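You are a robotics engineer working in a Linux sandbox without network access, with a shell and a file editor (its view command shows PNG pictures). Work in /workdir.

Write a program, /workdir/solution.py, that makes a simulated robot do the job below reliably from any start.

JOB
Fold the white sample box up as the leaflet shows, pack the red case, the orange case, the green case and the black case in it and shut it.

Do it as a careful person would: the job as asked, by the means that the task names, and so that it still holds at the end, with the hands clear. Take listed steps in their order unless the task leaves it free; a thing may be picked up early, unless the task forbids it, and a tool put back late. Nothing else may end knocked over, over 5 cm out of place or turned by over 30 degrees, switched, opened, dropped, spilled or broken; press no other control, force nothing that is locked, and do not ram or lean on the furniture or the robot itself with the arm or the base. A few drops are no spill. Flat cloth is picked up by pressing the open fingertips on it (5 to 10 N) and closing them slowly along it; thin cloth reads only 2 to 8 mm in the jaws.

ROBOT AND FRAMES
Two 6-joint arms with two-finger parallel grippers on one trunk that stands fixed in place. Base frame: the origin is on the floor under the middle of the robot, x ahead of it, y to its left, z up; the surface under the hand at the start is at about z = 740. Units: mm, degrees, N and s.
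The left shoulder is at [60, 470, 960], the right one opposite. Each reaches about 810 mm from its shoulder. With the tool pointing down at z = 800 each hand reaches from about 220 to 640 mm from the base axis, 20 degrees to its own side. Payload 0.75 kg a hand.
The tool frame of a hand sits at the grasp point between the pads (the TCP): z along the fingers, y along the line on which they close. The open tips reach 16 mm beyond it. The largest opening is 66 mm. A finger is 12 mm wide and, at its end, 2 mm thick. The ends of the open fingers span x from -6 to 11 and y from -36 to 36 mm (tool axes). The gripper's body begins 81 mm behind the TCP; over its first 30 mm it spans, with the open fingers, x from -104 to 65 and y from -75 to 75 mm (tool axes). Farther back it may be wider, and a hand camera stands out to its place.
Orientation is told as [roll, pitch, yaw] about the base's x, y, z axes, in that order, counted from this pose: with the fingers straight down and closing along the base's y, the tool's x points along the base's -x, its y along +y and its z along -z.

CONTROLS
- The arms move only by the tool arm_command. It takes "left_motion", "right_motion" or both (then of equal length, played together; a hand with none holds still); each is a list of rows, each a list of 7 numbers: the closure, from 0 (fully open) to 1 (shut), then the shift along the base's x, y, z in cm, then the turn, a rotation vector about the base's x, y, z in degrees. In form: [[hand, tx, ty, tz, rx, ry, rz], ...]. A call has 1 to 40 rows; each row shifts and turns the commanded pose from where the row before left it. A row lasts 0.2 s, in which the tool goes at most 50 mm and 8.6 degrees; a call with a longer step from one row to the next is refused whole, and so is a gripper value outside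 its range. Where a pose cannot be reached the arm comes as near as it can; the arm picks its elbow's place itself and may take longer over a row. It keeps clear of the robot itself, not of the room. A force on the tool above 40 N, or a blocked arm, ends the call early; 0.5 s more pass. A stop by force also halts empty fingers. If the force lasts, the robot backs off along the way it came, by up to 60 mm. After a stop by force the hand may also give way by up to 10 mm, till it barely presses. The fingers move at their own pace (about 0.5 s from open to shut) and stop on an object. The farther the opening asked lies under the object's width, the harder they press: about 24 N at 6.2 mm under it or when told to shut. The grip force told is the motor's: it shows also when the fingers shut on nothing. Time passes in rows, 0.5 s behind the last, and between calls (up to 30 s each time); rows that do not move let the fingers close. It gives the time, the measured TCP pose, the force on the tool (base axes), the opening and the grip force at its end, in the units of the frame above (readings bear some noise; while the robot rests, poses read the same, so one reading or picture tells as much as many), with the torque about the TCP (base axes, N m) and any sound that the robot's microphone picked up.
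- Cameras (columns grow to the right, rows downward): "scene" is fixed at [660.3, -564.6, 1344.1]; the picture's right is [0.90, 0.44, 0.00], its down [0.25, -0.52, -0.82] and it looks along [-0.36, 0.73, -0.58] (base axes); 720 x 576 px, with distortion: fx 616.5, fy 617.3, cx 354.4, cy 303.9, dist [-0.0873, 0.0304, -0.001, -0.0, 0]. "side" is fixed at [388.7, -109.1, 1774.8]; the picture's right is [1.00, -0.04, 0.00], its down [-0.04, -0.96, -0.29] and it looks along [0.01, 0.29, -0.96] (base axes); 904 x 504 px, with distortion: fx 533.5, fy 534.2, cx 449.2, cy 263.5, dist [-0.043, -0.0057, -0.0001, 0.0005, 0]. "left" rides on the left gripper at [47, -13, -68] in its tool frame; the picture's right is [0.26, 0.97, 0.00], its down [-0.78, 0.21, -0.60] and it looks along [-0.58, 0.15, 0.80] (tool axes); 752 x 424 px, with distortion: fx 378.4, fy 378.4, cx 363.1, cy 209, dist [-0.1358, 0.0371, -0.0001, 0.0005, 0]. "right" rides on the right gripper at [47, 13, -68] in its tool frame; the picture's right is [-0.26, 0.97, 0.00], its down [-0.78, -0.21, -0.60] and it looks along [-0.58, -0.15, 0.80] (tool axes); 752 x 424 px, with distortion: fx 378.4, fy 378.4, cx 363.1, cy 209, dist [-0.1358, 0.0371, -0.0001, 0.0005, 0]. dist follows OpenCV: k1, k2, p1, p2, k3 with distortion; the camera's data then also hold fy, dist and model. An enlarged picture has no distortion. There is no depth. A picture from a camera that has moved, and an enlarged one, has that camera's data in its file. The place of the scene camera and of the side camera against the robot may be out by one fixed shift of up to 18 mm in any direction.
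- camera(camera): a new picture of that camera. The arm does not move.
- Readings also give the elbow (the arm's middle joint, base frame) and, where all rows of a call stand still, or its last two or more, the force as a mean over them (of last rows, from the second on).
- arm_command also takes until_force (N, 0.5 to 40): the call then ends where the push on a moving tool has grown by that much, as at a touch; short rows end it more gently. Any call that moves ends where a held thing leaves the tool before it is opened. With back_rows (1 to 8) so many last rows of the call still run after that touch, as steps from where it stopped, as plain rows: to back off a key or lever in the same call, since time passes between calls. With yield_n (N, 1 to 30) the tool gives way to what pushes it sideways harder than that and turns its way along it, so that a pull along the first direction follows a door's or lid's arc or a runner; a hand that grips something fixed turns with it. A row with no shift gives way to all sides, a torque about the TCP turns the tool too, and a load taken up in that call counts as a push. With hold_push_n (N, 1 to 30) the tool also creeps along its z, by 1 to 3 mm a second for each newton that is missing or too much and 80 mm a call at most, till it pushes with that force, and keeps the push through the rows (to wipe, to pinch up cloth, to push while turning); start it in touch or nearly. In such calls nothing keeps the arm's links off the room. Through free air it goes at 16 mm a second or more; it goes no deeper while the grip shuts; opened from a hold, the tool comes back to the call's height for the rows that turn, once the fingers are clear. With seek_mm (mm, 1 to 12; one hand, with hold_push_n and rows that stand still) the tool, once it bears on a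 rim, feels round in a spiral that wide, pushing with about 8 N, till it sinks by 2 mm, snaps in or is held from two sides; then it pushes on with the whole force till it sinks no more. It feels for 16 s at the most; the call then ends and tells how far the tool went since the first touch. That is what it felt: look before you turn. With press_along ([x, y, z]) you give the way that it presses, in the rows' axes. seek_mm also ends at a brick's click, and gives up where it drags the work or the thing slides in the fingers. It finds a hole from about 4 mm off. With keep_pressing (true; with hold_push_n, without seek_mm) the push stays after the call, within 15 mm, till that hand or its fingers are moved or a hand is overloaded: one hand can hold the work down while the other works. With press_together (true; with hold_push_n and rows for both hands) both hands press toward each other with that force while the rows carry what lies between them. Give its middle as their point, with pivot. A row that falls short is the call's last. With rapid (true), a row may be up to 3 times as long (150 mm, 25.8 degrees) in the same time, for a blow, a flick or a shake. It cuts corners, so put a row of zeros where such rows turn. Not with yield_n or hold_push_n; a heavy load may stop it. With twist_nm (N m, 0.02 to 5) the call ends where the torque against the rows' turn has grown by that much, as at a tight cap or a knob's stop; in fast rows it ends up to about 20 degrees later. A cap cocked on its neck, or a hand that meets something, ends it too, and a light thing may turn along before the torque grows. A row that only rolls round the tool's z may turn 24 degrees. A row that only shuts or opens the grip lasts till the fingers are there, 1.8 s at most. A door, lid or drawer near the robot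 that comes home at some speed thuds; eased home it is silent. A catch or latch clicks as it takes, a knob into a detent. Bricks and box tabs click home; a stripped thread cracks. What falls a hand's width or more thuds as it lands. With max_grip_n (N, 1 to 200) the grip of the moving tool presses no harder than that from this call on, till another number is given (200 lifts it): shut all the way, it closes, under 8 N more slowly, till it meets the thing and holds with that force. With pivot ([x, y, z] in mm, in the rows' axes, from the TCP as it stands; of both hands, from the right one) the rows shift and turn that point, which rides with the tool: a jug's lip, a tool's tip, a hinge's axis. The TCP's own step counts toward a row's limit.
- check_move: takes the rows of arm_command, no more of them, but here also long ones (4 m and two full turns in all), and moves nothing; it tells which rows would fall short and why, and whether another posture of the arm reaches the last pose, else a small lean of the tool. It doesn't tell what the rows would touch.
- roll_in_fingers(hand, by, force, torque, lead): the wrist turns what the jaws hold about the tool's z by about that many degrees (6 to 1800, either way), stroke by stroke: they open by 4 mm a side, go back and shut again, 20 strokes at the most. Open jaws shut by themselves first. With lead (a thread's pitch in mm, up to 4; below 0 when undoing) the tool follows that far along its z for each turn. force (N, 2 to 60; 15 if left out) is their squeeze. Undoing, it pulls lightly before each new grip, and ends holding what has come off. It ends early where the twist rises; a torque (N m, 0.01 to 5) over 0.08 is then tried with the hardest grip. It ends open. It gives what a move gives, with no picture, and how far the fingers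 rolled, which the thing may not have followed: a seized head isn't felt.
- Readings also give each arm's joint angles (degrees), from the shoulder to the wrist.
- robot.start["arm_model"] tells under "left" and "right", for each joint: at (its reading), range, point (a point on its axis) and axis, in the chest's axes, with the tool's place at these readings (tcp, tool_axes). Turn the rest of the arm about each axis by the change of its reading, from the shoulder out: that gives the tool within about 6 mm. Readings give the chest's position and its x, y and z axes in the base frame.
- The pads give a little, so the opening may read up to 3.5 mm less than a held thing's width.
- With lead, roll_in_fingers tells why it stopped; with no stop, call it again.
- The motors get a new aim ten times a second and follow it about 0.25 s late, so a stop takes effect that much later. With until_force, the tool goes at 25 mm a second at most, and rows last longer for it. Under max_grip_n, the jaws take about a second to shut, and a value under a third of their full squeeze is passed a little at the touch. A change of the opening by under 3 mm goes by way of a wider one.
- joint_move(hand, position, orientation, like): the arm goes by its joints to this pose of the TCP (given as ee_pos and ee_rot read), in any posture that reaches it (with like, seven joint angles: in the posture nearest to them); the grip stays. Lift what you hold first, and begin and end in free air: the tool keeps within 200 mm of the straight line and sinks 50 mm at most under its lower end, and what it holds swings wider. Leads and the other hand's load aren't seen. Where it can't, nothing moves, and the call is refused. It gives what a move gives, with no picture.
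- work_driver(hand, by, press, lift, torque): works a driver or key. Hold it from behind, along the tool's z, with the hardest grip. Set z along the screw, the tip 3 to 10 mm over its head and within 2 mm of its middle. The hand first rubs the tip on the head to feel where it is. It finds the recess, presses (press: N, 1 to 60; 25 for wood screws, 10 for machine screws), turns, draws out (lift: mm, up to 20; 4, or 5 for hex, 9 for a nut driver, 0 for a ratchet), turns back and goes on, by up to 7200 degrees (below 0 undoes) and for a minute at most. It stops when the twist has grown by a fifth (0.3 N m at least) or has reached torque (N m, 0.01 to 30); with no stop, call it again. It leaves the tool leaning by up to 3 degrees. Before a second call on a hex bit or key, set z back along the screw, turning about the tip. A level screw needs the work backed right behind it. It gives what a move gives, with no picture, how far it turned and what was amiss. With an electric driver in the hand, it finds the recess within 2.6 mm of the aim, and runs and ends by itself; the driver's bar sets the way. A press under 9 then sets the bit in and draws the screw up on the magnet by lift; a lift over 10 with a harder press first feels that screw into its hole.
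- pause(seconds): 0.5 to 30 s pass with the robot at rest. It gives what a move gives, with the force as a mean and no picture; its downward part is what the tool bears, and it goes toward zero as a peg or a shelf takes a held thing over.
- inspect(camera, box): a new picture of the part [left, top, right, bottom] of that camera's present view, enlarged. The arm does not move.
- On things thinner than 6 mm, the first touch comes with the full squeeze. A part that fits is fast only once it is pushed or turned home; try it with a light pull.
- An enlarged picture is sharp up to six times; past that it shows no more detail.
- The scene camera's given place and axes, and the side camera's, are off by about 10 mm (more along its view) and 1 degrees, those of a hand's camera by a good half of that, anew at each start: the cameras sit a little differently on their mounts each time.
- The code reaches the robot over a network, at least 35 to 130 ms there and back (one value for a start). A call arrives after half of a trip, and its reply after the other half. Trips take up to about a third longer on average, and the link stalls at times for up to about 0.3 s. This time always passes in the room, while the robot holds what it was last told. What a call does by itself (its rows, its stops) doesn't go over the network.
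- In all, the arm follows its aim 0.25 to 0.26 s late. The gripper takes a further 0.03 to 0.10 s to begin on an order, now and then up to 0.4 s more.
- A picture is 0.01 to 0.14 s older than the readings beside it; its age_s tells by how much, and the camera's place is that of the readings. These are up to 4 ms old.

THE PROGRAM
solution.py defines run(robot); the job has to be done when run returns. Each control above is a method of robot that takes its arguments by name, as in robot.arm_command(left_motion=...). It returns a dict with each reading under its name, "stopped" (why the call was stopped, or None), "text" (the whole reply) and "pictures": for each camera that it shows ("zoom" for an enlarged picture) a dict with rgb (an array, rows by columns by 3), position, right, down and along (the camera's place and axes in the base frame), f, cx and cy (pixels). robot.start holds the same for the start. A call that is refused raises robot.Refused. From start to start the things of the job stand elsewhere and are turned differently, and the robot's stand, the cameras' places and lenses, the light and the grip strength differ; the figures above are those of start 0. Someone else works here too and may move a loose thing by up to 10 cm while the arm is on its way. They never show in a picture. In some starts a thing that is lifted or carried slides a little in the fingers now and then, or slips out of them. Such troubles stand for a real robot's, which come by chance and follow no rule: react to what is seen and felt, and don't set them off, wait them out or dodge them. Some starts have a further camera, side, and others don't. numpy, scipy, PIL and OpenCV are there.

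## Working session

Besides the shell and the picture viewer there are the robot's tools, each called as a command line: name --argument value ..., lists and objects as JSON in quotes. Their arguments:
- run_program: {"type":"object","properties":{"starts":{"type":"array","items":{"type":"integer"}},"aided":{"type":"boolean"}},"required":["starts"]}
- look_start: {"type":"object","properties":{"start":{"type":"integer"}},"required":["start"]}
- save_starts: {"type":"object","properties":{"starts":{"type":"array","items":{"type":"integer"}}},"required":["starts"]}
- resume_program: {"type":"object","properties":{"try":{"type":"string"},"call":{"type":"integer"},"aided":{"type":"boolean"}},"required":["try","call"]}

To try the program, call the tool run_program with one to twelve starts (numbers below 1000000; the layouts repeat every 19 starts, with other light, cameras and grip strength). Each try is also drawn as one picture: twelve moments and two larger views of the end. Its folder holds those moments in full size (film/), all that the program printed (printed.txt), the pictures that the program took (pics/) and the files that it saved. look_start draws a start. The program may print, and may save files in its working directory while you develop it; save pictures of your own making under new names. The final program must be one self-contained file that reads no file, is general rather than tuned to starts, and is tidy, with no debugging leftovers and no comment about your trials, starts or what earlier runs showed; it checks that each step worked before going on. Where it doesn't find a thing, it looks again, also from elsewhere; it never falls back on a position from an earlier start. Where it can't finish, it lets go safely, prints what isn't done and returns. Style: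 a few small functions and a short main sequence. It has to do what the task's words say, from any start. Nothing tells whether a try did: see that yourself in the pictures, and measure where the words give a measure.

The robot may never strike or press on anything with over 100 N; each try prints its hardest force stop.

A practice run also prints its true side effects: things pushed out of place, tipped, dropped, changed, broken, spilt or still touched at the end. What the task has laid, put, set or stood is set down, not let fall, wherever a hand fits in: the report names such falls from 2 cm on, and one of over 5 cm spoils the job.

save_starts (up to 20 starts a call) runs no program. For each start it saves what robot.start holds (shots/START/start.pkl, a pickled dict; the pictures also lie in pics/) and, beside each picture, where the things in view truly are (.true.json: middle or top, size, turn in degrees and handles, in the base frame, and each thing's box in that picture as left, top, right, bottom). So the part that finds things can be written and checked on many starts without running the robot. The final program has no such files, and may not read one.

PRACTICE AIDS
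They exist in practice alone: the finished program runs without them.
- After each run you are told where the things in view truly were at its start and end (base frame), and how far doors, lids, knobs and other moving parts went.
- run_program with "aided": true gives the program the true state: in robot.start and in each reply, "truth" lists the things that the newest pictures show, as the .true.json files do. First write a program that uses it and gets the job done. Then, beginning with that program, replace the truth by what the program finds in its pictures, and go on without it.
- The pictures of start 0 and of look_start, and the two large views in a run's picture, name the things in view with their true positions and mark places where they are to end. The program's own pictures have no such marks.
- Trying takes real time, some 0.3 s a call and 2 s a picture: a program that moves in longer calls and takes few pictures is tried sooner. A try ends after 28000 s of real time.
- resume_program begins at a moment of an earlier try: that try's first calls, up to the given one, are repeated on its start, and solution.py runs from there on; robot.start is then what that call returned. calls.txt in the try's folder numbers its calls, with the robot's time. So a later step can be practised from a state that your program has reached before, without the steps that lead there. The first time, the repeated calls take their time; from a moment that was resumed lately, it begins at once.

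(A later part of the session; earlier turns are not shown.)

```bash
cd /workdir && cat src/e_fold.py src/dev.py
```

```text
# ---------------------------------------------------------------- folding
# A stance is the way round (1 or -1) that a hand stands on a crease.
# A path is a list of stages; a stage is a speed and a list of (fingertip pose, opening, downward push).
INNER, MIDDLE, OUTER = -1, 0, 1


def hinge(frames, name):
    """Frame on a panel's crease: x along it, y toward the panel when flat, z up from its parent."""
    point, axis = crease(name)
    return frames[NAMES.index(PANELS[name][0])] @ frame(np.array([axis, np.cross(Z, axis), Z]).T, point)


def jaws(place, stance, finger, y, z, roll, width, push=0., order=None, shove=0.):
    """Waypoint with one fingertip at (y, z) of a hinge frame; a positive roll raises the outer finger."""
    rotation = turn(X * roll) @ hand_pose(Z, -Z, Y * stance)[:3, :3]
    middle = np.array([0, y, z]) - finger * width / 2 * np.array([0, cos(roll), sin(roll)])
    return place @ frame(rotation, middle), width if order is None else order, -push * Z - shove * place[:3, 1]


def perform(arm, path, **options):
    for speed, points in path:
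        poses, widths, pushes = zip(*points)
        if speed:
            arm.follow(poses, widths, speed, pushes, free=speed >= 100, **options)
        else:
            arm.swing(poses[0], widths[0])


def opening(length, inside, roll, angle):
    """Opening at which the outer finger touches a flap while the inner one stands this far inside its crease."""
    lead = angle - roll
    at_edge = length * cos(lead) + inside * cos(roll) + HALF * sin(lead) - .1 * (length * sin(lead) - inside * sin(roll))
    at_tip = (HALF + inside * sin(angle) + HALF * cos(angle)) / sin(max(lead, 60))
    return max(at_edge, at_tip) if lead > 70 else at_edge


def stroke_steps(length, rest, inside):
    """Angle of the flap, roll of the hand and opening in a stroke. The flap's edge sticks to the pad until it is
    steep enough to slide up it."""
    height, steps = max(length * sin(rest) - HALF * cos(rest) - HALF, 0), []
    for roll in np.arange(0, 41 if rest < 8 else 49, 4):
        lead = np.degrees(np.arcsin(min((height + inside * sin(roll)) / length, sin(72))))
        steps.append((roll + lead, roll))
    if lead > 58:
        steps += [(angle, min(roll, 150 - .7 * angle)) for angle in np.arange(roll + lead + 6, 95 + 2 * inside, 6)]
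    return [(angle, roll, opening(length, inside, roll, angle)) for angle, roll in steps if angle <= 146]


def between(place, stance, inner, outer, push=0., load=0.):
    """Waypoint with the two fingertips at these (y, z) of a hinge frame."""
    span = np.subtract(outer, inner)
    width = min(np.linalg.norm(span), OPEN)
    return jaws(place, stance, INNER, *inner, heading(span), width, push, max(width - load, 0))


def let_go(arm, place, stance, inside, roll, by):
    """Open the fingers round the inner one, so that the flap springs back without dragging the box, and rise."""
    def at(width, z=HALF, push=0., order=None):
        return jaws(place, stance, INNER, -inside, z, roll, min(width, OPEN), push, order)

    widths = np.linspace(arm.width, min(arm.width + by, OPEN), int(by / 5) + 2)
    perform(arm, [(90, [at(widths[0], push=8, order=arm.grip)] + [at(width, push=8) for width in widths[1:]] +
                   [at(widths[-1], 6), jaws(place, stance, INNER, -inside, 60, min(roll, 20), OPEN)])], max_grip_n=200)


def inner_finger(arm, place):
    """Where the inner fingertip stands in a hinge frame."""
    tip = np.linalg.inv(place) @ arm.tip
    return tip[:3, 3] - tip[:3, 1] * np.sign(tip[1, 1]) * arm.width / 2


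def stroke(arm, place, stance, length, rest, hold, bias):
    """One finger holds the card down inside a crease while the other takes the flap by its edge and folds it over."""
    def at(roll, width, order=None, z=HALF, force=None, out=0., shove=0.):
        return jaws(place, stance, INNER, out - inside, z, roll, width, push if force is None else force, order, shove)

    push, out = np.interp(rest, [8, 20, 40], [20, 17, 15]), 5 * (rest > 8)
    inside = min(OPEN - 5 - length * cos(rest) - HALF * sin(rest), length - 3)
    width = stroke_steps(length, rest, inside)[0][2]
    first, start = np.interp(rest, [2, 6, 15], [bias - 170 / width, -120 / width, -.5]), min(width + 10, OPEN)
    perform(arm, [(0, [at(first, OPEN, z=65, force=0, out=out)]),
                  (100, [at(first, OPEN, z=28, force=0, out=out), at(first, start, z=9, force=0)])])
    arm.settle(at(first, start, z=9)[0], 3., 1)
    perform(arm, [(50, [at(first, start, z=1, force=0), at(first, start, force=15)])])
    log('  land', inner_finger(arm, place), 'in %.1f' % inside, arm.force.round())  #D
    place = place @ frame(origin=Z * np.clip(inner_finger(arm, place)[2] - HALF, -3, 3))
    perform(arm, [(90, [at(first, width, width - 9)] * 2)], max_grip_n=8)
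    inside -= np.clip(width - arm.width + .5, -3, 6)
    place = place @ frame(origin=Y * (inner_finger(arm, place)[1] + inside))
    log('  held inside %.1f w %.1f sq %.0f' % (inside, arm.width, arm.squeeze))  #D
    steps = stroke_steps(length, rest, inside)
    spare = arm.width - steps[0][2]
    points = [at(roll, width + spare, width + spare - np.interp(angle, [70, 115], [9, 3.2]), shove=2) for angle, roll, width in steps]
    points = [(pose, order, force) for (pose, _, force), order in zip(points, np.minimum.accumulate([p[1] for p in points]))]
    gentle = sum(angle < 100 for angle, *_ in steps)
    perform(arm, [(35, points[1:gentle])], max_grip_n=8)
    if points[gentle:]:
        perform(arm, [(35, points[gentle:])], max_grip_n=200)
    angle, roll, _ = steps[-1]
    log('  part %.0f' % angle, inner_finger(arm, place), 'w %.1f/%.1f sq %.0f' % (arm.width, steps[-1][2], arm.squeeze))  #D
    arm.robot.pause(seconds=hold)
    let_go(arm, place, stance, inside, roll, np.interp(angle, [40, 90, 140], [8, 20, 45]))


def sweep(arm, place, stance, length, rest, goal, hold):
    """Fold a flap that already stands right over, the outer fingertip circling the crease."""
    inner = (-min(length + 4, OPEN - 3 - length * (cos(rest) - .1)), HALF)

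    def at(angle, push=14.):
        radius, off = np.interp(angle, [rest, 100, 180], [12, 26, 28]), np.interp(angle, [rest, 100], [12, 2])
        return between(place, stance, inner, radius * np.array([cos(angle), sin(angle)]) +
                       off * np.array([sin(angle), -cos(angle)]), push)

    def open_at(z, push=0., wide=0.):
        return jaws(place, stance, INNER, inner[0] + wide, z, 1, OPEN, push)

    perform(arm, [(0, [open_at(75, wide=9)]), (100, [open_at(28, wide=9), open_at(9, wide=1)]), (40, [open_at(1), open_at(1, 13)]),
                  (55, [at(angle) for angle in np.linspace(rest + 10, goal, 14)])])
    log('  sweep', inner_finger(arm, place), arm.width, arm.squeeze, 'd %.0f' % inner[0])  #D
    arm.robot.pause(seconds=hold)
    perform(arm, [(90, [at(angle, 9) for angle in np.linspace(goal, 85, 8)] + [jaws(place, stance, INNER, inner[0], 5, 15, OPEN)]),
                  (100, [jaws(place, stance, INNER, inner[0], 70, 10, OPEN)])])


def ray(angle, length):
    return length * np.array([cos(angle), sin(angle)])


def leaning(point, stance, lean):
    """The waypoint with the hand leaning along the wall, away from the hinge frame's middle."""
    pose, *rest = point
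    return pose @ frame(turn(Y * lean * stance), -Z * 5 * abs(sin(lean))), *rest


def raise_path(place, stance, lean, front, slope):
    """The outer pad tilts the inner wall upright; the fingers pinch it and draw the front wall up against the ears."""
    def at(point, roll, width, order=None):
        return leaning(jaws(place @ frame(origin=X * 8), stance, OUTER, *point, roll, width, 0, order), stance, lean)

    angles = np.linspace(min(max(slope - 14, 5), 70), 85, 7)
    tips = [ray(front, 43) + ray(angle, np.interp(angle, [5, 45, 85], [36, 30, 22])) for angle in angles]
    rolls = np.interp(angles, [20, 85], [-30, 0])
    return [at(tips[0] + (26, 70), rolls[0], 48), at(tips[0] + (19, 4), rolls[0], 48), at(tips[0] + (9, 0), rolls[0], 48)] + \
        [at(*way) for way in zip(tips, rolls, np.linspace(48, 20, 7))] + \
        [at(ray(angle, 44) + (1.5, 21), 0, 3, 0) for angle in (front, *np.linspace(front, 100, 8))] + \
        [at((20, 68), 0, 28), at((44, 64), -10, 44), at((52, 105), -10, 44)]


def roll_path(place, stance, lean, front, slope):
    """The inner finger leads the inner wall over the ears and turns it down, while the outer finger comes down behind
    the front wall and backs it."""
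    start, z = max(43 * cos(front) + max(47 * cos(slope), 0) + 20, 40), np.interp(slope, [100, 140], [46, 36])
    ways = [((y, height + 19), (y + 29, height)) for y, height in ((start + 8, 88), (start, z), (5, z), (-17, z))] + \
        [((-30, 56), (1, 35), 2), ((-37, 46), (-1, 24), 5), ((-35, 34), (-1, 19), 6), ((-28, 24), (0, 18), 6),
         ((-18, 19), (1, 18), 4), ((-8, 18), (2, 18), 0, 10), ((-8, 18), (2, 18), 0, 3), ((-8, 13), (2, 13), 12, 3)]
    return [leaning(between(place @ frame(origin=X * 38), stance, *way), stance, lean) for way in ways]


def pin_path(place, stance, lean, inside):
    """Shut fingers come down on the bottom and hold it, leaning away from the other hand."""
    return [leaning(jaws(place @ frame(origin=X * -16), stance, MIDDLE, -inside, z, 30, 10, push), stance, -lean)
            for z, push in ((85, 0), (11, 0), (2, 0), (3, 15))]


def anchor_path(place, stance, lean):
    """The fingers come down over the front wall, pinch it and hold the box down."""
    return [leaning(jaws(place @ frame(origin=X * 45), stance, MIDDLE, -3.3, z, 0, width, push, order), stance, lean)
            for z, width, order, push in ((90, 34, 34, 0), (28, 34, 34, 0), (28, 10, 0, 0), (28, 10, 0, 7))]


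def stop_path(place, stance, lean):
    """Both fingertips stand just before the front wall, so that the box cannot slide away from the other hand."""
    return [(place @ hand_pose((0, y, z), (0, -sin(lean), -cos(lean)), -X), OPEN, 0 * Z) for y, z in ((45, 90), (20, 22), (5, 22))]


EAR_SWEEPS = [  # the standing finger's place; angles of the ear, and the other finger's reach, distance and roll at each
    ((22, 32), (-8, 130), (15, 37), (21, 2), (5, 5)),
    ((59, 22), (55, 95, 125, 148), (37, 38, 38, 38), (15, 7, 5, 4), (3, 12, 24, 28))]


def ear_path(box, name, plan, start, goal, stance):
    """One finger stands on the bottom inside a corner while the other sweeps the ear round and back."""
    def at(angle, z=HALF, push=14., wide=0.):
        reach, off, roll = (np.interp(angle, angles, column) for column in columns)
        places = stand, ray(angle - 90, reach) - ray(angle, off)
        a, b = ((np.array([86.5, 65.7]) - p) * np.sign(PANELS[name][1]) for p in places)
        place = box @ frame(turn(Z * (heading(b - a) - 90)), np.r_[a, 0])
        return jaws(place, stance, INNER, wide, z, roll, min(np.linalg.norm(b - a) / cos(roll) + wide, OPEN), push)

    (stand, angles, *columns), end = plan, goal - 81
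    return [(0, [at(start, 70, 0, 13)]), (100, [at(start, 22, 0, 13), at(start, 8, 0, 2)]), (50, [at(start, 1, 0), at(start)]),
            (80, [at(angle) for angle in np.linspace(start, goal, 16)] + [at(goal)] * 15 * (goal > 140)),
            (110, [at(angle) for angle in np.linspace(goal, end, 10)] + [at(end, 5, 0), at(end, 70, 0)])]


# ---- development harness
import pickle, sys, time, os, traceback
np.set_printoptions(precision=1, suppress=True, linewidth=220)
TRUE={'right side':'side+','left side':'side-','right front ear':'front ear+','left front ear':'front ear-','right back ear':'back ear+','left back ear':'back ear-','front wall':'front','wall top':'rim','inner wall':'inner','back wall':'back','lid':'lid','right lid wing':'wing+','left lid wing':'wing-','lid flap':'flap'}
SHORT=dict(zip(NAMES,'B s+ s- fe+ fe- be+ be- F rim in bk lid w+ w- flap'.split()))
class Rob:
    def __init__(s,r): s.r=r; s.n=0; s.start=r.start; s.Refused=r.Refused; s.last=r.start; s.truth=r.start.get('truth'); s.clock=0; s.trace=[]
    def __getattr__(s,k):
        def f(**kw):
            s.n+=1; r=getattr(s.r,k)(**kw); s.last=r; s.clock=r.get('clock',s.clock)
            if r.get('pictures'): s.truth=r.get('truth')
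            if k=='arm_command':
                extra=[' '.join(l for l in r['text'].split('chest axes')[-1].split('\n')[1:] if not l.startswith('stops so far'))]
                if extra and extra[0].strip(): log('   !!',extra[0].strip()[:300])
            return r
        return f
RB=None; LOG=None
def log(*a):
    if LOG: print('[%d %.0fs]'%(RB.n,RB.clock),*a,file=LOG,flush=True)
    else: print(*a)
def truth_angles():
    return {TRUE[t['name'][17:]]:t['now'] for t in RB.truth or [] if t['name'][17:] in TRUE}
def truth_box():
    for t in RB.truth or []:
        if t['name']=='white sample box': return t
def tstr():
    b=truth_box(); a=truth_angles()
    return ('T(%d %d %d y%d t%d) '%(*b['centre'],b['yaw'],b['tilt']) if b else '')+' '.join('%s=%.0f'%(SHORT[k],a[k]) for k in NAMES if k in a and abs(a[k])>.7)
def overlay(w,view,state):
    im=view.picture['rgb'][...,::-1].copy(); C=w.camera(view.name,view.picture,state)
    for u in project(view.picture,C,box_edges(w.frames(state),C)[1]):
        if abs(u).max()<3000: cv2.circle(im,(int(u[0]*8),int(u[1]*8)),8,(0,0,255),-1,cv2.LINE_AA,3)
    return im
def DEBUG(w,view,state,share):
    global LASTLOOK
    LASTLOOK=view,state,share
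    if RB is None: return
    t=truth_angles(); bad=' '.join('%s~%.0f'%(SHORT[k],state[slot(k)]) for k in t if abs(state[slot(k)]-t[k])>5)
    log('look',view.name,'%.2f'%share,'E(%.0f %.0f y%.0f)'%tuple(state[[0,1,5]]),bad,'|',tstr())
    os.makedirs('dbg',exist_ok=True); cv2.imwrite('dbg/%03d_%s.jpg'%(RB.n,view.name),overlay(w,view,state))
    if share<=SURE or bad: pickle.dump((w.state,w.cov,view.name,view.picture),open('dbg/%03d.pkl'%RB.n,'wb'))
def where(w,a,tag=''):
    B=np.linalg.inv(w.box()); log(tag,'tip',apply(B,a.tip[:3,3]),'err',B[:3,:3]@gap(a.true_tool(a.goal)@TIP,a.tip)[:3],'f',a.force.round(),'w',a.width,a.squeeze)
def snap(w,tag='',centre=(0,-40,30),r=110):
    v=w.view('scene',apply(w.box(),[centre]),r); os.makedirs('dbg',exist_ok=True); cv2.imwrite('dbg/%03d_z%s.jpg'%(RB.n,tag),v.picture['rgb'][...,::-1]); T=list(RB.truth or [])
    if 'side' in w.misses:
        v=w.view('side',apply(w.box(),[centre]),r); cv2.imwrite('dbg/%03d_y%s.jpg'%(RB.n,tag),v.picture['rgb'][...,::-1]); RB.truth=T+list(RB.truth or [])
    log('snap',tag,tstr())
def variant():
    m=re.search(r'start(\d+)',os.getcwd()); return int(m[1])//19 if m else 0
def PAINTS(f):
    global LASTP
    LASTP=f
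def WORLD(w):
    global W
    W=w
def SNAP(a,tag):
    where(W,a,tag); lid=not(tag[0] in 'pr'); snap(W,tag,(0,50,50) if lid else (0,-50,30),170 if lid else 110)
_track=World.track
def cheat_track(w,arm,guesses=({},),shift=27,spin=12):
    try: _track(w,arm,guesses,shift,spin); lost=False
    except Failed:
        if not RB.start.get('truth'): raise
        lost=True
    if not RB.start.get('truth'): return
    t=truth_angles(); b=truth_box()
    def wrong(): return [k for k in t if abs(t[k]-w.angle(k))>(9 if k not in('rim','inner') and 'ear' not in k else 16)]
    if lost or wrong() or not b or np.linalg.norm(b['centre'][:2]-w.state[:2])>14:
        RB.camera(camera='scene'); t=t|truth_angles(); b=truth_box() or b; log('CHEAT','lost'*lost,wrong(),tstr())
        if lost or np.linalg.norm(b['centre'][:2]-w.state[:2])>14: w.place(*b['centre'][:2],b['yaw'])
        for k in (t if lost else wrong()): w.expect(k,t[k],2)
        w.loosen(3,1.5); w.aim(arm,w.state[:3],250); w.look(w.view(arm.side),widest=20)
World.track=cheat_track
if 'run' in globals(): job=run
def run(robot):
    global RB,LOG
    RB=Rob(robot); LOG=open('log.txt','w')
    try: job(RB); log('END')
    except Exception: log("ERR "+" ".join(traceback.format_exc().split("\n")[-7:])[-500:])
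def PLAY(arm,speed,points,tag,cuts):
    i=0
    for j in [c for c in cuts if c<len(points)]+[len(points)]:
        perform(arm,[(speed,points[i:j])]); i=j; SNAP(arm,'%s%d'%(tag,j))
def CHEAT(w):
    if not RB.start.get('truth'): return
    T=RB.truth; RB.camera(camera='scene'); t=truth_angles(); bad=[k for k in t if abs(t[k]-w.angle(k))>12]
    for k in bad: w.expect(k,t[k],3)
    if bad: log('CHEAT',bad,tstr())
```

```bash
cd /workdir && cat src/f_steps.py
```

```text
# ---------------------------------------------------------------- the tray
FINGER_PLACES = np.array([(-138, 0), (138, 0), (0, -168)])      # where a finger comes down beside the blank
FOLDS = {  # length of the flap, angle at which it should stay, angle to which it is bent for that
    'side': (42.8, 78, 146), 'rim': (47.1, 12, 146), 'wing': (34.6, 85, 160), 'flap': (35.5, 91, 168)}


def outlooks(world):
    """Pictures of the table: from the fixed cameras with the arms out of the way, then from the hands."""
    for arm in world.arms.values():
        arm.park()
    yield from map(world.view, world.misses)
    for arm in world.arms.values():
        for x, y in ((420, 200), (420, 0), (560, 100)):
            world.aim(arm, np.array([x, y * arm.sign, TABLE]), 380)
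            yield world.view(arm.side)
        arm.park()


def find_blank(world):
    first = [View(name, world.robot.start['pictures'][name]) for name in world.misses]
    for view in itertools.chain(first, outlooks(world)):
        for y in (150, -150):
            world.place(430, y, 0)
            if world.look(view, shift=260, spin=180):
                return
    raise Failed('the flat box was not found')


def outline(points):
    return cv2.convexHull(np.array(points, 'f4')[:, :2].copy())


def depth_in(hull, point):
    return cv2.pointPolygonTest(hull, (float(point[0]), float(point[1])), True)


def crowding(world, shape, pose, fingers):
    """How far the cases would be in the way of the box, or of fingers beside it, if it stood at this pose."""
    cases = [apply(np.linalg.inv(pose), case[:3, 3]) for case in world.cases.values()]
    return sum(max(depth_in(shape, case) + 42, 65 - np.linalg.norm(case[:2] - fingers, axis=1).min(), 0) for case in cases)


def footprint(world):
    return outline(apply(np.linalg.inv(world.box()), world.corners()))


def choose_station(world, arm):
    """A pose for folding, near the blank's own: well within the arm's reach, off the robot and clear of the cases."""
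    def cost(pose):
        across, along, _ = apply(np.linalg.inv(box), pose[:3, 3])
        return max(across * np.sign(box[0, 0]), .3 * abs(across)) + .2 * abs(along) + 3 * max(380 - pose[0, 3], 0) + \
            1.5 * crowding(world, shape, pose, FINGER_PLACES) + 1.5 * max(np.linalg.norm((pose[:3, 3] - arm.shoulder)[:2]) - 415, 0)

    box, shape = world.box(), footprint(world)
    return min((frame(box[:3, :3], spot) for spot in level_grid((400, 230 * arm.sign), 110, box[2, 3], 10).reshape(-1, 3)), key=cost)


def survey(world):
    """Find the box and the cases, and choose the hand that folds and a clear place for that."""
    find_blank(world)
    arm = min(world.arms.values(), key=lambda arm: np.linalg.norm(world.state[:3] - arm.shoulder))
    arm.partner.park()
    world.calibrate(arm)
    arm.park()
    for view in map(world.view, world.misses):
        world.look(view, shift=27, spin=6)
        note_cases(world, view)
    world.table = outline([*world.corners(), *(case[:3, 3] for case in world.cases.values())])
    world.station = choose_station(world, arm)
    log('station', world.station[:2, 3], {c: p[:2, 3] for c, p in world.cases.items()})  #D
    return arm


def attempt(move, arm, *details):
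    """Make a move on the box; if the arm is stopped, let go and rise."""
    try:
        return move(arm, *details)
    except Failed as failure:
        log('FAIL', failure)  #D
        arm.retreat()


def handiest(arm, poses_for, box):
    """The slack that a move on the box leaves the joints, and the stance that suits it better."""
    def merit(stance):
        poses = poses_for(box, stance)
        return min(5, *map(arm.slack, poses)) - .001 * abs(arm.joints_for(poses[0])[5]), stance

    return max(map(merit, (1, -1)))


def rolling(name, box, stance):
    """Poses that a hand passes through in a stroke."""
    return [jaws(flat_hinge(box, name), stance, INNER, -22, 0, roll, 40)[0] for roll in (0, 30, 40, 45, 50)]


def drag(arm, start, end):
    """Slide the empty box over the table with the fingertips pressed on its bottom."""
    def at(point, z, push=0., pull=0.):
        pose, width, force = jaws(frame(turn(Z * heading(start - arm.shoulder)), point), 1, MIDDLE, 0, z, 0, 30, push)
        return pose, width, force + pull * unit(end - start)

    perform(arm, [(0, [at(start, 70)]), (100, [at(start, 9)]), (50, [at(start, 1), at(start, HALF, 13)]),
                  (80, [at(start + (end - start) * share, HALF, 13, 5) for share in (.1, 1)] + [at(end, HALF, 13)]),
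                  (100, [at(end, 4), at(end, 70)])])


def slide(arm, start, end, walls, hold=.5):
    """Pinch one of these side walls, which sets it upright, and slide the box to another pose."""
    grips = [hand_pose((np.sign(PANELS[wall][1][0]) * 88, 5, 22), (0, -sin(tilt), -cos(tilt)), X * stance)
             for tilt in (0, 10, -10, 20, -20, 30, -30) for wall in walls for stance in (1, -1)]
    stages = [advance(start, gap(start, end) * share) for share in (0, .5, 1)]
    grip = max(grips, key=lambda grip: min(6, *(arm.slack(pose @ grip) for pose in stages)) -
               .1 * max(np.ptp([arm.joints_for(pose @ grip)[5] for pose in stages]) - 150, 0))
    arm.swing(shifted(start @ grip, Z * 45), 32)
    arm.follow([start @ grip])
    arm.follow([start @ grip], 0)
    arm.follow([pose @ grip for pose in stages[1:]], speed=110, free=False)
    arm.robot.pause(seconds=hold)
    arm.follow([arm.tip], 26, free=False)
    arm.follow([shifted(arm.tip, Z * 60)], free=False)


def bring(world, arm, goal, spin=12, near=28):
    """Bring the box to a pose unless it is near it. While it is flat, it is only shifted."""
    for slack in (1, 1.3, 1.6):
        box, walls = world.box(), [wall for wall in ('side+', 'side-') if world.angle(wall) > 65]
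        end = frame((goal if walls else box)[:3, :3], np.r_[goal[:2, 3], box[2, 3]])
        if np.linalg.norm(gap(box, end)[:2]) < near * slack and abs(gap(box, end)[5]) < spin * slack:
            return
        log('bring', gap(box, end))  #D
        if walls:
            attempt(slide, arm, box, end, walls)
        else:
            attempt(drag, arm, box[:3, 3], end[:3, 3])
        world.place(*end[:2, 3], heading(end[:, 0]))
        world.doubt(4, *walls)
        world.track(arm)


def flat_hinge(box, name):
    return hinge(panel_frames(box, np.zeros(len(NAMES) - 1)), name)


def bring_for(world, arm, poses_for):
    """Bring the box to its station, turned just so far that the wrist suits a move. Gives the stance for the move."""
    def cost(pose):
        return abs(gap(world.station, pose)[5]) + 16 * pose[0, 1] - 20 * handiest(arm, poses_for, pose)[0]

    goal = min((world.station @ frame(turn(Z * spin)) for spin in range(-48, 49, 6)), key=cost)
    bring(world, arm, goal, *((16, 28) if handiest(arm, poses_for, world.box())[0] > 0 else (4, 14)))
    return handiest(arm, poses_for, world.box())[1]


def angles_of(name, most=108):
    return [{name: angle} for angle in range(-6, most, 3)]


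def fold(world, arm, name):
    """Work a flap over, stroke by stroke, until it stays up."""
    length, wanted, peak = FOLDS[name.strip('+-')]
    for count in range(18):
        rest = world.angle(name) + .86 * world.angle('inner') * (name == 'rim')
        if rest > wanted * (1 - .03 * max(count - 5, 0)):
            return
        stance = bring_for(world, arm, functools.partial(rolling, name))
        place = hinge(world.frames(), name)
        log('fold', name, '%.0f' % rest, stance)  #D
        if rest > 58 and peak > 146:
            attempt(sweep, arm, place, stance, length, rest, peak, 10)
        else:
            attempt(stroke, arm, place, stance, length, rest, 10 if 'side' in name and rest > 20 else .5, (-1.5, -3, 0, -4.5, 1.5)[count % 5])
        world.doubt(6, *(child for child in NAMES if PANELS[child][0] == name and 'ear' in child))
        world.track(arm, angles_of(name))
    raise Failed(f'the {name} fold does not stay up')


def sweep_ear(world, arm, name, *details):
    def poses_for(box, stance):
        return [point[0] for point in ear_path(box, name, *details, stance)[3][1][:16:5]]

    stance = bring_for(world, arm, poses_for)
    log('ear', name, details[1:])  #D
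    attempt(perform, arm, ear_path(world.box(), name, *details, stance))
    world.doubt(6, PANELS[name][0])
    world.track(arm, angles_of(name), 36, 25)


def fold_ear(world, arm, name):
    """Sweep an ear in, and then past its place so that it stays square to its wall."""
    for count in range(6):
        if count and world.angle(name) > 77 - 2 * count and far:
            return
        far = world.angle(name) > 48
        sweep_ear(world, arm, name, EAR_SWEEPS[int(far)], 55 if far else world.angle(name) - 3, (155 if 'back' in name else 149) if far else 126)
    raise Failed(f'the {name} does not stay in')


FRONT_MOVES = {  # path, hand, leans of the hand with the best first, and usual details of the path
    'pin': (pin_path, 'left', (15, 5), (76,)), 'raise': (raise_path, 'right', (30, 35, 40), (0, 15)),
    'roll': (roll_path, 'right', (30, 35, 40), (55, 85)), 'anchor': (anchor_path, 'right', (35, 40, 45), ()),
    'stop': (stop_path, 'right', (45, 55), ())}


def front_way(world, box, move):
    """How easy the best way of making a move on the front wall is, its stance and its lean."""
    path, side, leans, details = FRONT_MOVES[move]
    arm, rated = world.arms[side], []
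    for (rank, lean), stance in itertools.product(enumerate(leans), (1, -1)):
        poses = [point[0] for point in path(flat_hinge(box, 'front'), stance, lean, *details)]
        inward = poses[-1][:3, 0] @ box[:3, 0] * arm.sign < 0
        rated.append((min(arm.ease(poses[1:-1:2] + poses[-1:]), 4) - .1 * rank - 1.5 * (not inward), stance, lean))
    return max(rated)


def front_station(world):
    """A pose near the box's own, clear of the cases, at which one hand reaches the front wall and the other the bottom."""
    def cost(pose):
        move = gap(box, pose)
        return .15 * np.linalg.norm(move[:2]) + .2 * abs(move[5]) + .15 * pose[1, 3] + \
            sum(crowding(world, shape, advance(box, move * share), FINGER_PLACES[2:]) for share in (.35, .7, 1))

    box, shape = world.box(), footprint(world)
    poses = [frame(turn(Z * yaw), spot) for yaw in (15, 25, 35, 45) for spot in level_grid((400, 140, 0), 100, box[2, 3], 20).reshape(-1, 3)
             if spot[0] > 330 and np.linalg.norm(spot - world.arms['right'].shoulder) < 790]
    for pose in sorted(poses, key=cost):
        if all(front_way(world, pose, move)[0] > 2 for move in ('roll', 'raise', 'pin')):
            return pose
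    raise Failed('there is no place where both hands reach the box')


def front_angles(world):
    """Angles of the front wall and of the inner wall against the table."""
    return world.angle('front'), sum(map(world.angle, ('front', 'rim', 'inner')))


def front_path(world, move):
    """The path of a move as a function of its details, for the box's pose at that time."""
    _, stance, lean = front_way(world, world.box(), move)
    log(move, _, stance, lean, np.array(front_angles(world)))  #D
    return lambda *details: FRONT_MOVES[move][0](flat_hinge(world.box(), 'front'), stance, lean, *details)


def pin(arm, world, inside):
    """Hold the box's bottom down."""
    path = front_path(world, 'pin')(inside)
    perform(arm, [(0, path[:1]), (100, path[1:2]), (50, path[2:])])
    where(world, arm, 'pin')  #D
    return path


def approach(arm, world, move, *more):
    """Look at the front wall from the start of a move and go in; gives the rest of its path."""
    path_for = front_path(world, move)
    perform(arm, [(0, path_for(*front_angles(world), *more)[:1])])
    world.loosen(3, 1.5)
    world.look(world.view(arm.side), widest=20)
    CHEAT(world)  #D
    path = path_for(*front_angles(world), *more)
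    perform(arm, [(100, path[:2])])
    arm.settle(path[1][0], 2, 2)
    return path[2:]


def raise_front(arm, world):
    path = approach(arm, world, 'raise')
    PLAY(arm, 45, path[:-3], 'pl', (2, 5, 8, 10, 13))  #D
    arm.robot.pause(seconds=8)
    perform(arm, [(70, path[-3:])])


def roll(arm, world):
    path = approach(arm, world, 'roll')
    PLAY(arm, 35, path, 'pr', (2, 3, 4, 5, 6, 7, 8, 9))  #D
    arm.robot.pause(seconds=3)
    arm.follow([arm.tip], 40, 50, free=False)
    arm.retreat()


def calibrate_both(world):
    for arm in world.arms.values():
        if arm not in world.calibrated:
            arm.partner.park()
            world.calibrate(arm)


SPRUNG = [{'front': front, 'rim': rim, 'inner': inner}
          for rim, inner in ((15, 0), (38, 0), (62, 0), (70, 40)) for front in range(0, 96, 3)] + [{'front': 90, 'rim': 90, 'inner': 90}]


def locked(world):
    return world.angle('front') > 82 and world.angle('rim') + world.angle('inner') > 160


def lock_front(world):
    """Raise the front wall and roll the inner wall down over the ears until its tabs hold."""
    left, right = world.arms.values()
    world.station = front_station(world)
    log('station', world.station[:2, 3], heading(world.station[:, 0]))  #D
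    for count in range(5):
        bring(world, left, world.station, 7, 14)
        calibrate_both(world)
        right.park()
        move, inside = (raise_front, 48) if world.angle('front') < 38 else (roll, 76)
        pinned = attempt(pin, left, world, inside)
        if pinned:
            attempt(move, right, world)
            attempt(perform, left, [(50, pinned[2:3]), (100, pinned[1::-1])])
        right.park()
        for name, angle in (('side+', 84), ('side-', 84), ('front ear+', 80), ('front ear-', 80)):
            world.expect(name, angle, 7)
        world.track(left, SPRUNG)
        SNAP(left, 'pz')  #D
        if locked(world):
            log('LOCKED')  #D
            return
    raise Failed('the front wall does not lock')


def fold_tray(world, arm):
    for name in sorted(('side+', 'side-'), key=lambda name: -handiest(arm, functools.partial(rolling, name), world.station)[0]):
        fold(world, arm, name)
    for name in ('front ear+', 'back ear+', 'back ear-', 'front ear-'):
        fold_ear(world, arm, name)
    fold(world, arm, 'rim')
    for name in ('side+', 'side-'):
        attempt(slide, arm, world.box(), world.box(), [name], 10)
        world.expect(name, 84, 4)
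        world.track(arm)
    lock_front(world)
```

```bash
cd /workdir && cat src/g_pack.py src/h_lid.py; cat mock.py; cat fl.sh
```

```text
# ---------------------------------------------------------------- packing
SLOTS = [(-34, -24), (34, -24), (-34, 32), (34, 32)]        # places of the cases on the box's bottom
RELEASE = 53.                                               # opening that frees a case and fits between the walls


def hold_on_case(tilt, yaw):
    """Fingertip pose on a case's sides, in the case's frame."""
    ahead = turn(Z * yaw) @ X
    return hand_pose(ahead * 7 * np.tan(np.radians(tilt)) + Z * (3 + 5 * abs(sin(tilt))),
                     ahead * sin(tilt) - Z * cos(tilt), np.cross(Z, ahead))


HOLDS = [hold_on_case(tilt, yaw + skew) for tilt, skew in
         sorted(itertools.product(range(-10, 51, 5), (0, 12, -12, 24, -24)), key=lambda way: abs(way[0]) + 2.5 * abs(way[1]))
         for yaw in (0, 90, 180, 270)]


def obstacles(world, colour):
    """Points on whatever of the box stands up, and on the other cases."""
    square = np.array([(1, 1), (1, -1), (-1, -1), (-1, 1)]) * CASE[0] / 2
    shapes = [(pose, corners) for pose, (*_, corners) in zip(world.frames(), PANELS.values())] + \
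        [(shifted(case, Z * CASE[1]), square) for name, case in world.cases.items() if name != colour]
    points = np.concatenate([apply(pose, np.array(points_along([*corners, corners[0]], 7))[:, :3] * [1, 1, 0])
                             for pose, corners in shapes])
    return points[points[:, 2] > TABLE + 9]


def fits(arm, tip, width, points):
    """Whether the hand reaches this pose from above and keeps off these points."""
    if min(arm.slack(tip), arm.slack(shifted(tip, Z * 60))) < 2:
        return False
    x, y, z = apply(np.linalg.inv(tip), np.concatenate([points, points - Z * 20, points - Z * 40])).T
    outside = [z, x - np.interp(-z, [0, 60, 97], [5, 17, 65]), -x - np.interp(-z, [0, 60, 97], [5, 28, 104]),
               abs(y) - np.interp(-z, [0, 97], [width / 2 + 1, width / 2 + 46])]
    return np.max(outside, 0).min() > 1.5


def relay_spots(world, packer, colour):
    """Clear places on the table from which the packing hand takes a case well, the handiest first."""
    box, case = outline(world.corners()), world.cases[colour][:3, 3]
    others = [pose[:3, 3] for name, pose in world.cases.items() if name != colour]
    spots = [spot for spot in level_grid(WORKSPACE, 180, TABLE, 20.).reshape(-1, 3)
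             if spot[0] > 330 and depth_in(world.table, spot) > -10 and depth_in(box, spot) < -45
             and all(np.linalg.norm(spot - other) > 85 for other in others)
             and np.linalg.norm(spot - packer.shoulder) < np.linalg.norm(case - packer.shoulder) - 25]
    carrier = min(world.arms.values(), key=lambda arm: np.linalg.norm(case - arm.shoulder))
    spots.sort(key=lambda spot: np.linalg.norm([max(np.linalg.norm(spot - arm.shoulder) - 600, 0) for arm in (packer, carrier)]) +
               .1 * np.linalg.norm(spot - case))
    return [frame(turn(Z * heading(spot - packer.shoulder)), spot) for spot in spots]


def plan_carry(world, packer, colour, slot):
    """A hand, its hold on a case and where it sets the case down: in the box, or else nearer to the packing hand."""
    case, points = world.cases[colour], obstacles(world, colour)
    holds = {arm: list(itertools.islice((hold for hold in HOLDS if fits(arm, case @ hold, OPEN, points)), 14))
             for arm in world.arms.values()}
    ways = [(packer, hold, slot) for hold in holds[packer] if -hold[2, 2] > cos(27)]
    ways += [(arm, hold, spot) for spot in relay_spots(world, packer, colour)[:40]
             for arm in sorted(holds, key=lambda arm: np.linalg.norm(case[:3, 3] - arm.shoulder)) for hold in holds[arm][:6]]
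    for arm, hold, place in ways:
        targets = [place @ frame(turn(Z * yaw)) for yaw in (0, 90, 180, 270)]
        for target in sorted(targets, key=lambda target: abs(arm.joints_for(target @ hold)[5])):
            if fits(arm, target @ hold, RELEASE, points):
                return arm, hold, target
    raise Failed(f'no hand can take the {colour} case')


def take(arm, world, colour, hold):
    """Look closely at a case from just short of it and grip it. Tells whether it is held."""
    case, short = world.cases.pop(colour), frame(origin=(25, 0, -70))
    arm.swing(case @ hold @ short, OPEN)
    found = cases_in(world, world.view(arm.side), case[:3, 3], 90, case[2, 3] + CASE[1])
    seen = next((pose for pose in found.values() if np.linalg.norm((pose - case)[:2, 3]) < 30), found.get(colour))
    log('close look', colour, None if seen is None else gap(case, seen))  #D
    if seen is None:
        return False
    shift, spin = (seen - case)[:3, 3] * [1, 1, 0], wrap(4 * gap(case, seen)[5]) / 4
    case = frame(turn(Z * spin) @ case[:3, :3], case[:3, 3] + shift)
    if np.linalg.norm(shift) > 20 or abs(spin) > 12:
        world.cases[colour] = case
        return False
    arm.go(case @ hold @ frame(origin=-Z * 30), within=2)
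    arm.follow([case @ hold], speed=60)
    arm.settle(case @ hold, 2, 1)
    log('  at', gap(case @ hold, arm.tip))  #D
    if np.linalg.norm(gap(case @ hold, arm.tip)[:3]) > 8:
        return False
    arm.follow([case @ hold], 52, free=False)
    arm.follow([case @ hold], 37, free=False)
    log('  grip', arm.width, arm.squeeze)  #D
    return holding(arm)


def holding(arm):
    return 41 < arm.width < 62 and arm.squeeze > 8


def put(arm, pose):
    """Carry a case low over the walls and set it down. Tells whether it stayed in the hand till then."""
    arm.swing(shifted(pose, Z * 55), clear=TABLE + 66)
    if not holding(arm):
        return False
    arm.follow([shifted(pose, Z * 22)])
    arm.settle(shifted(pose, Z * 22), 1.5, 2)
    arm.follow([shifted(pose, -Z)], speed=50, free=False)
    log('  put', arm.width, arm.squeeze, gap(pose, arm.tip)[:3])  #D
    kept = holding(arm)
    arm.follow([shifted(pose, -Z)], max(RELEASE, arm.width + 6), free=False)
    arm.follow([shifted(pose, Z * 70)], free=False)
    return kept


def in_box(world, case):
    return (abs(apply(np.linalg.inv(world.box()), case[:3, 3])[:2]) < (80, 62)).all()


def note_cases(world, view, *where):
    for colour, case in cases_in(world, view, *where).items():
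        world.cases = {name: pose for name, pose in world.cases.items() if np.linalg.norm((pose - case)[:2, 3]) > 35}
        world.cases[colour] = shifted(case, Z * 2 * HALF * in_box(world, case))


def seek(world, packer, colour):
    """Look for a case in the box, and then all over the table."""
    packer.partner.park()
    world.track(packer)
    world.aim(packer, world.state[:3], 260)
    note_cases(world, world.view(packer.side), world.state[:3], 240)
    views = outlooks(world)
    while colour not in world.cases:
        view = next(views, None)
        if view is None:
            raise Failed(f'the {colour} case was not found')
        note_cases(world, view)


def pack_case(world, packer, colour):
    for _ in range(9):
        if colour not in world.cases:
            seek(world, packer, colour)
        if in_box(world, world.cases[colour]):
            return
        slots = [world.box() @ frame(origin=(*slot, HALF)) for slot in SLOTS]
        slot = max(slots, key=lambda slot: min(50, *(np.linalg.norm((slot - case)[:2, 3]) for case in world.cases.values())))
        arm, hold, target = plan_carry(world, packer, colour, slot)
        log('carry', colour, arm.side, world.cases[colour][:2, 3], 'tilt %.0f' % np.degrees(np.arccos(-hold[2, 2])), target[:2, 3])  #D
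        arm.partner.park()
        if arm not in world.calibrated:
            world.calibrate(arm)
        if not (attempt(take, arm, world, colour, hold) and attempt(put, arm, target @ hold)):
            arm.retreat()
        elif not in_box(world, target):
            world.cases[colour] = target
    raise Failed(f'the {colour} case is not packed')


# ---------------------------------------------------------------- the lid
def lid_frame(box, back, lid):
    angles = [{'back': back, 'lid': lid}.get(name, 0) for name in NAMES[1:]]
    return panel_frames(box, angles)[NAMES.index('lid')]


def anchor(arm, world):
    path = front_path(world, 'anchor')()
    perform(arm, [(0, path[:1]), (80, path[1:2])])
    arm.settle(path[1][0], 2, 1)
    perform(arm, [(60, path[2:])])
    return [(80, path[2:0:-1]), (100, path[:1])]


def lift_path(arm, box):
    """Poses of a hand that holds a wing and raises the lid by it."""
    grip = hand_pose((82.5, 180, 14), (0, -sin(45), -cos(45)), X)
    return [lid_frame(box, .92 * angle, .08 * angle) @ grip for angle in np.linspace(0, LIFT, 10)]


LIFT = 84


def lift_lid(arm, box):
    """Pinch a wing and bend the back wall up, so that the lid stays clear of the table."""
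    path = lift_path(arm, box)
    arm.swing(shifted(path[0], Z * 50), 40)
    arm.go(path[0], speed=80, within=2)
    arm.follow(path[:1], 0, free=False)
    SNAP(arm, 'l0')  #D
    arm.follow(path[1:], speed=70, free=False)
    SNAP(arm, 'lift')  #D
    arm.robot.pause(seconds=8)
    arm.follow(path[:4:-1], speed=90, free=False)
    arm.follow(path[5:6], 36, free=False)
    arm.follow([path[5] @ frame(origin=-Z * 80)], free=False)


def shut_path(arm, box):
    """The fingertips get behind the raised lid and lead it over and down: the way there, over, and home."""
    def at(side, back, lid, reach, lean, off=0., push=0.):
        point = apply(lid_frame(np.eye(4), back, lid), (0, 112.1 + reach, -HALF - 4 - off))
        return box @ hand_pose(point, (0, -sin(lean), -cos(lean)), X * side), 36, -push * Z

    side = max((1, -1), key=lambda side: arm.ease([at(side, 12, 0, 105, 52)[0], at(side, 90, 90, 100, 20)[0]]))
    there = [at(side, 22, 0, 215, 52), at(side, 10, 0, 165, 52), at(side, 12, 0, 105, 52)]
    over = [at(side, back, lid, 103, lean) for back, lid, lean in ((30, 0, 52), (45, 5, 50), (55, 20, 48), (65, 35, 45), (75, 50, 40))]
    home = [at(side, 81, 64, 101, 35), at(side, 82, 75, 100, 30), at(side, 82, 85, 100, 25), at(side, 87, 90, 102, 20),
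            at(side, 90, 90, 106, 20), at(side, 90, 90, 108, 20, -3, 12)]
    return there, over, home


def shut(arm, world, helper):
    box = world.box()
    letting_go = anchor(helper, world)
    SNAP(helper, 'anchor')  #D
    lift_lid(arm, box)
    perform(helper, letting_go)
    path = front_path(world, 'stop')()
    perform(helper, [(0, path[:1]), (80, path[1:])])
    helper.settle(path[-1][0], 2, 1)
    SNAP(helper, 'stop')  #D
    there, over, home = shut_path(arm, box)
    arm.swing(there[0][0], 36, TABLE + 170)
    SNAP(arm, 'there')  #D
    perform(arm, [(90, there[1:] + over[:2])])
    SNAP(arm, 'o2')  #D
    perform(arm, [(90, over[2:])])
    SNAP(arm, 'o5')  #D
    for k, point in enumerate(home):
        perform(arm, [(40, [point])])
        SNAP(arm, 'h%d' % k)  #D
        if k == 1:
            perform(helper, [(80, path[1::-1])])
            helper.park()
    arm.robot.pause(seconds=10)
    arm.follow([shifted(arm.tip, Z * 90)], free=False)
    SNAP(arm, 'up')  #D


def close_lid(world):
    closer, helper = world.arms.values()
    helper.park()
    world.station = frame(turn(Z * 7), (415, 160, TABLE + HALF))
    bring(world, closer, world.station)
    calibrate_both(world)
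    helper.park()
    for name in ('wing+', 'wing-', 'flap'):
        fold(world, closer, name)
    bring(world, closer, world.station, 7, 14)
    shut(closer, world, helper)
    closer.park()
    SNAP(closer, 'end')  #D


def run(robot):
    world = World(robot)
    WORLD(world)  #D
    arm = survey(world)
    fold_tray(world, arm)
    for colour in COLOURS:
        pack_case(world, arm, colour)
    close_lid(world)


"""Kinematic dry run of solution.py, to catch Python errors: python3 mock.py START"""
import sys,os,pickle,copy,numpy as np,cv2
n=int(sys.argv[1]); S=pickle.load(open('/workdir/shots/%d/start.pkl'%n,'rb')); os.makedirs('/tmp/mock%d'%n,exist_ok=True); os.chdir('/tmp/mock%d'%n)
G={}; exec(compile(open('/workdir/solution.py').read(),'solution.py','exec'),G)
import json
class M:
    class Refused(Exception): pass
    def __init__(s):
        s.start=copy.copy(S); s.st={k:v for k,v in S.items() if k!='pictures'}; s.t=0; s.T={}
        s.truth=json.load(open('/workdir/shots/%d/pics/000_scene.true.json'%n))['things']; s.start['truth']=s.truth
        if len(sys.argv)>2:
            d=pickle.load(open('/workdir/runs/'+sys.argv[2],'rb'))
            for k in('left','right'): s.set(k,d['arms'][k]['aim'])
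            s.start.update(s.st)
        for k in('left','right'):
            r,p,y=s.st[k+'_ee_rot']; t=G['turn']; s.T[k]=G['frame'](t(G['Z']*y)@t(G['Y']*p)@t(G['X']*r)@G['DOWN'],s.st[k+'_ee_pos'])
    def set(s,k,T):
        from scipy.spatial.transform import Rotation as R
        s.T[k]=T; s.st[k+'_ee_pos']=list(T[:3,3]); s.st[k+'_ee_rot']=list(R.from_matrix(T[:3,:3]@G['DOWN'].T).as_euler('xyz',degrees=True))
    def rep(s,**k): return dict(s.st,clock=s.t,stopped=None,text='chest axes\n',pictures={},truth=s.truth)|k
    def arm_command(s,**kw):
        for k in('left','right'):
            rows=kw.get(k+'_motion')
            if rows:
                assert 1<=len(rows)<=40; T=s.T[k]
                for r in rows:
                    assert 0<=r[0]<=1 and np.linalg.norm(r[1:4])<=5 and np.linalg.norm(r[4:])<=8.6 and np.isfinite(r).all(),r
                    T=G['advance'](T,np.r_[np.array(r[1:4])*10,r[4:]])
                s.set(k,T); s.st[k+'_gripper_width']=min(66*(1-rows[-1][0])+3,66); s.st[k+'_gripper_force']=10.; m=len(rows)
        s.t+=.2*m+.6; return s.rep()
    def joint_move(s,hand,position,orientation,like):
        r,p,y=orientation; t=G['turn']; s.set(hand,G['frame'](t(G['Z']*y)@t(G['Y']*p)@t(G['X']*r)@G['DOWN'],position)); return s.rep()
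    def pause(s,seconds): s.t+=seconds; return s.rep()
    def camera(s,camera): return s.rep(pictures={camera:S['pictures'].get(camera,S['pictures']['scene'])})
    def inspect(s,camera,box): return s.rep(pictures={'zoom':S['pictures']['scene']})
W=G['World']; look0=W.look; cases0=G['cases_in']; cnt={}
def look(s,view,guesses=({},),shift=0,spin=0,widest=14):
    if shift>200: return look0(s,view,guesses,shift,spin,widest)
    g=guesses[0]
    if len(g)==3: g=guesses[-1]; [s.expect(k,90,1) for k in ('side+','side-','front ear+','front ear-')]
    elif g: k=list(g)[0]; a=s.angle(k); g={k:69 if 'ear' in k else min([x for x in (25,37,67,86,95) if x>a]+[95]) if k!='front' else a+25}
    for a,b in g.items(): s.expect(a,b,2)
    return True
W.look=look; W.track=G['_track']; TR={}
def cases(w,view,centre=None,reach=560,top=0):
    if not TR: TR.update(cases0(w,G['View']('scene',S['pictures']['scene']))|cases0(w,G['View']('side',S['pictures']['side'])))
    return dict(TR)
G['cases_in']=cases; put0=G['put']; take0=G['take']; CUR=[]
def take(arm,w,c,hold): CUR[:]=c,hold; return take0(arm,w,c,hold)
def put(arm,pose): TR[CUR[0]]=pose@np.linalg.inv(CUR[1]); return put0(arm,pose)
G['take'],G['put']=take,put; G['holding']=lambda a:True; G['RIM_STRIP']=None; G['snap']=lambda *a:0; G['DEBUG']=lambda *a:0
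G['run'](M()); L=open('log.txt').read().split('\n'); import re; print('\n'.join(l[:300] for l in L if re.search(os.environ.get('G','ERR|FAIL|END|carry'),l)))
# usage: fl.sh run/dir from-pattern to-pattern
awk -v a="$2" -v b="$3" '$0~a{c++} c>='${4:-1}'{print} c>='${4:-1}' && b!="" && $0~b{exit}' runs/$1/log.txt | grep -v "look\|land\|part\|held \|pl[0-9]" | sed 's/be[+-]=[-0-9]* //g; s/T([^)]*)//; s/^\[[0-9]* [0-9]*s\] snap [a-z0-9]*/@/; s/  */ /g; s/(the readings.*//' | tr '\n' '~' | sed 's/~@/ |/g' | tr '~' '\n' | cut -c1-230
```

```bash
cd /workdir && ls runs | grep 070; grep -l "snap up" runs/*/log.txt; for f in $(grep -l "snap up" runs/070*/log.txt); do echo $f; grep -A60 "snap anchor" $f | grep "snap\|!!" | cut -c1-220; done; grep -h -i "click" runs/070*/log.txt | head -5
```

```text
070_start40
070_start42
070_start45
070_start48
070_start49
070_start51
070_start52
070_start56
runs/066_start40/log.txt
runs/066_start44/log.txt
runs/066_start56/log.txt
runs/069_start42/log.txt
runs/070_start51/log.txt
runs/070_start51/log.txt
[700 1357s] snap anchor T(397 160 741 y10 t0) s+=88 s-=88 fe+=90 fe-=90 be-=85 F=90 rim=79 in=102 w-=85
[705 1364s] snap l0 T(398 160 742 y10 t0) s-=88 fe+=90 fe-=90 be+=85 F=90 rim=79 in=102 w+=90 flap=96
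[706 1371s]    !! heard: click, click
[708 1371s] snap lift T(398 159 742 y9 t0) s-=89 fe+=90 fe-=90 be+=88 F=90 rim=79 in=101 lid=13 w+=89 flap=96
[719 1397s] snap stop T(397 161 741 y9 t0) s+=89 s-=89 fe+=90 fe-=90 F=89 rim=79 in=100 w+=87 flap=96
[722 1401s] snap there T(397 162 741 y9 t0) s+=89 s-=89 fe+=90 fe-=90 be+=86 be-=86 F=89 rim=79 in=100 flap=96
[725 1405s] snap o2 T(397 162 741 y9 t0) s+=89 fe+=90 fe-=90 F=89 rim=79 in=100 lid=2 w+=87 w-=85 flap=96
[728 1408s] snap o5 T(397 162 742 y10 t1) s+=89 fe+=90 fe-=90 F=89 rim=79 in=100 lid=27 w+=87 w-=85 flap=96
[731 1410s] snap h0 T(397 162 742 y10 t0) fe+=90 fe-=90 F=89 rim=79 in=100 bk=91 lid=50 w+=87 w-=85 flap=96
[734 1412s] snap h1 T(397 162 741 y10 t0) fe+=90 fe-=90 F=89 rim=79 in=100 bk=91 lid=63 w+=87 w-=86 flap=96
[739 1419s] snap h2 T(398 161 741 y10 t0) fe+=90 fe-=90 F=89 rim=79 in=100 bk=91 lid=73 w+=87 w-=87 flap=96
[742 1421s] snap h3 T(404 150 741 y10 t0) fe+=90 fe-=90 F=89 rim=81 in=98 bk=90 lid=78 w+=87 w-=87 flap=97
[745 1422s] snap h4 T(401 150 741 y9 t0) s+=89 fe+=90 fe-=90 F=89 rim=81 in=98 lid=88 w+=87 w-=87 flap=96
[748 1424s] snap h5 T(400 151 741 y9 t0) s+=89 fe+=90 fe-=90 F=89 rim=81 in=98 lid=92 w+=88 w-=88 flap=96
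[752 1436s] snap up T(391 156 741 y8 t0) s+=90 fe+=90 fe-=90 F=89 rim=81 in=98 lid=55 w+=87 w-=85 flap=96
[755 1440s] snap end T(391 156 741 y8 t0) s+=90 s-=90 be+=86 be-=86 rim=81 bk=45 lid=52 w+=87 w-=85 flap=96
[360 690s]    !! heard: click, click
[416 797s]    !! heard: click, click
[706 1371s]    !! heard: click, click
```

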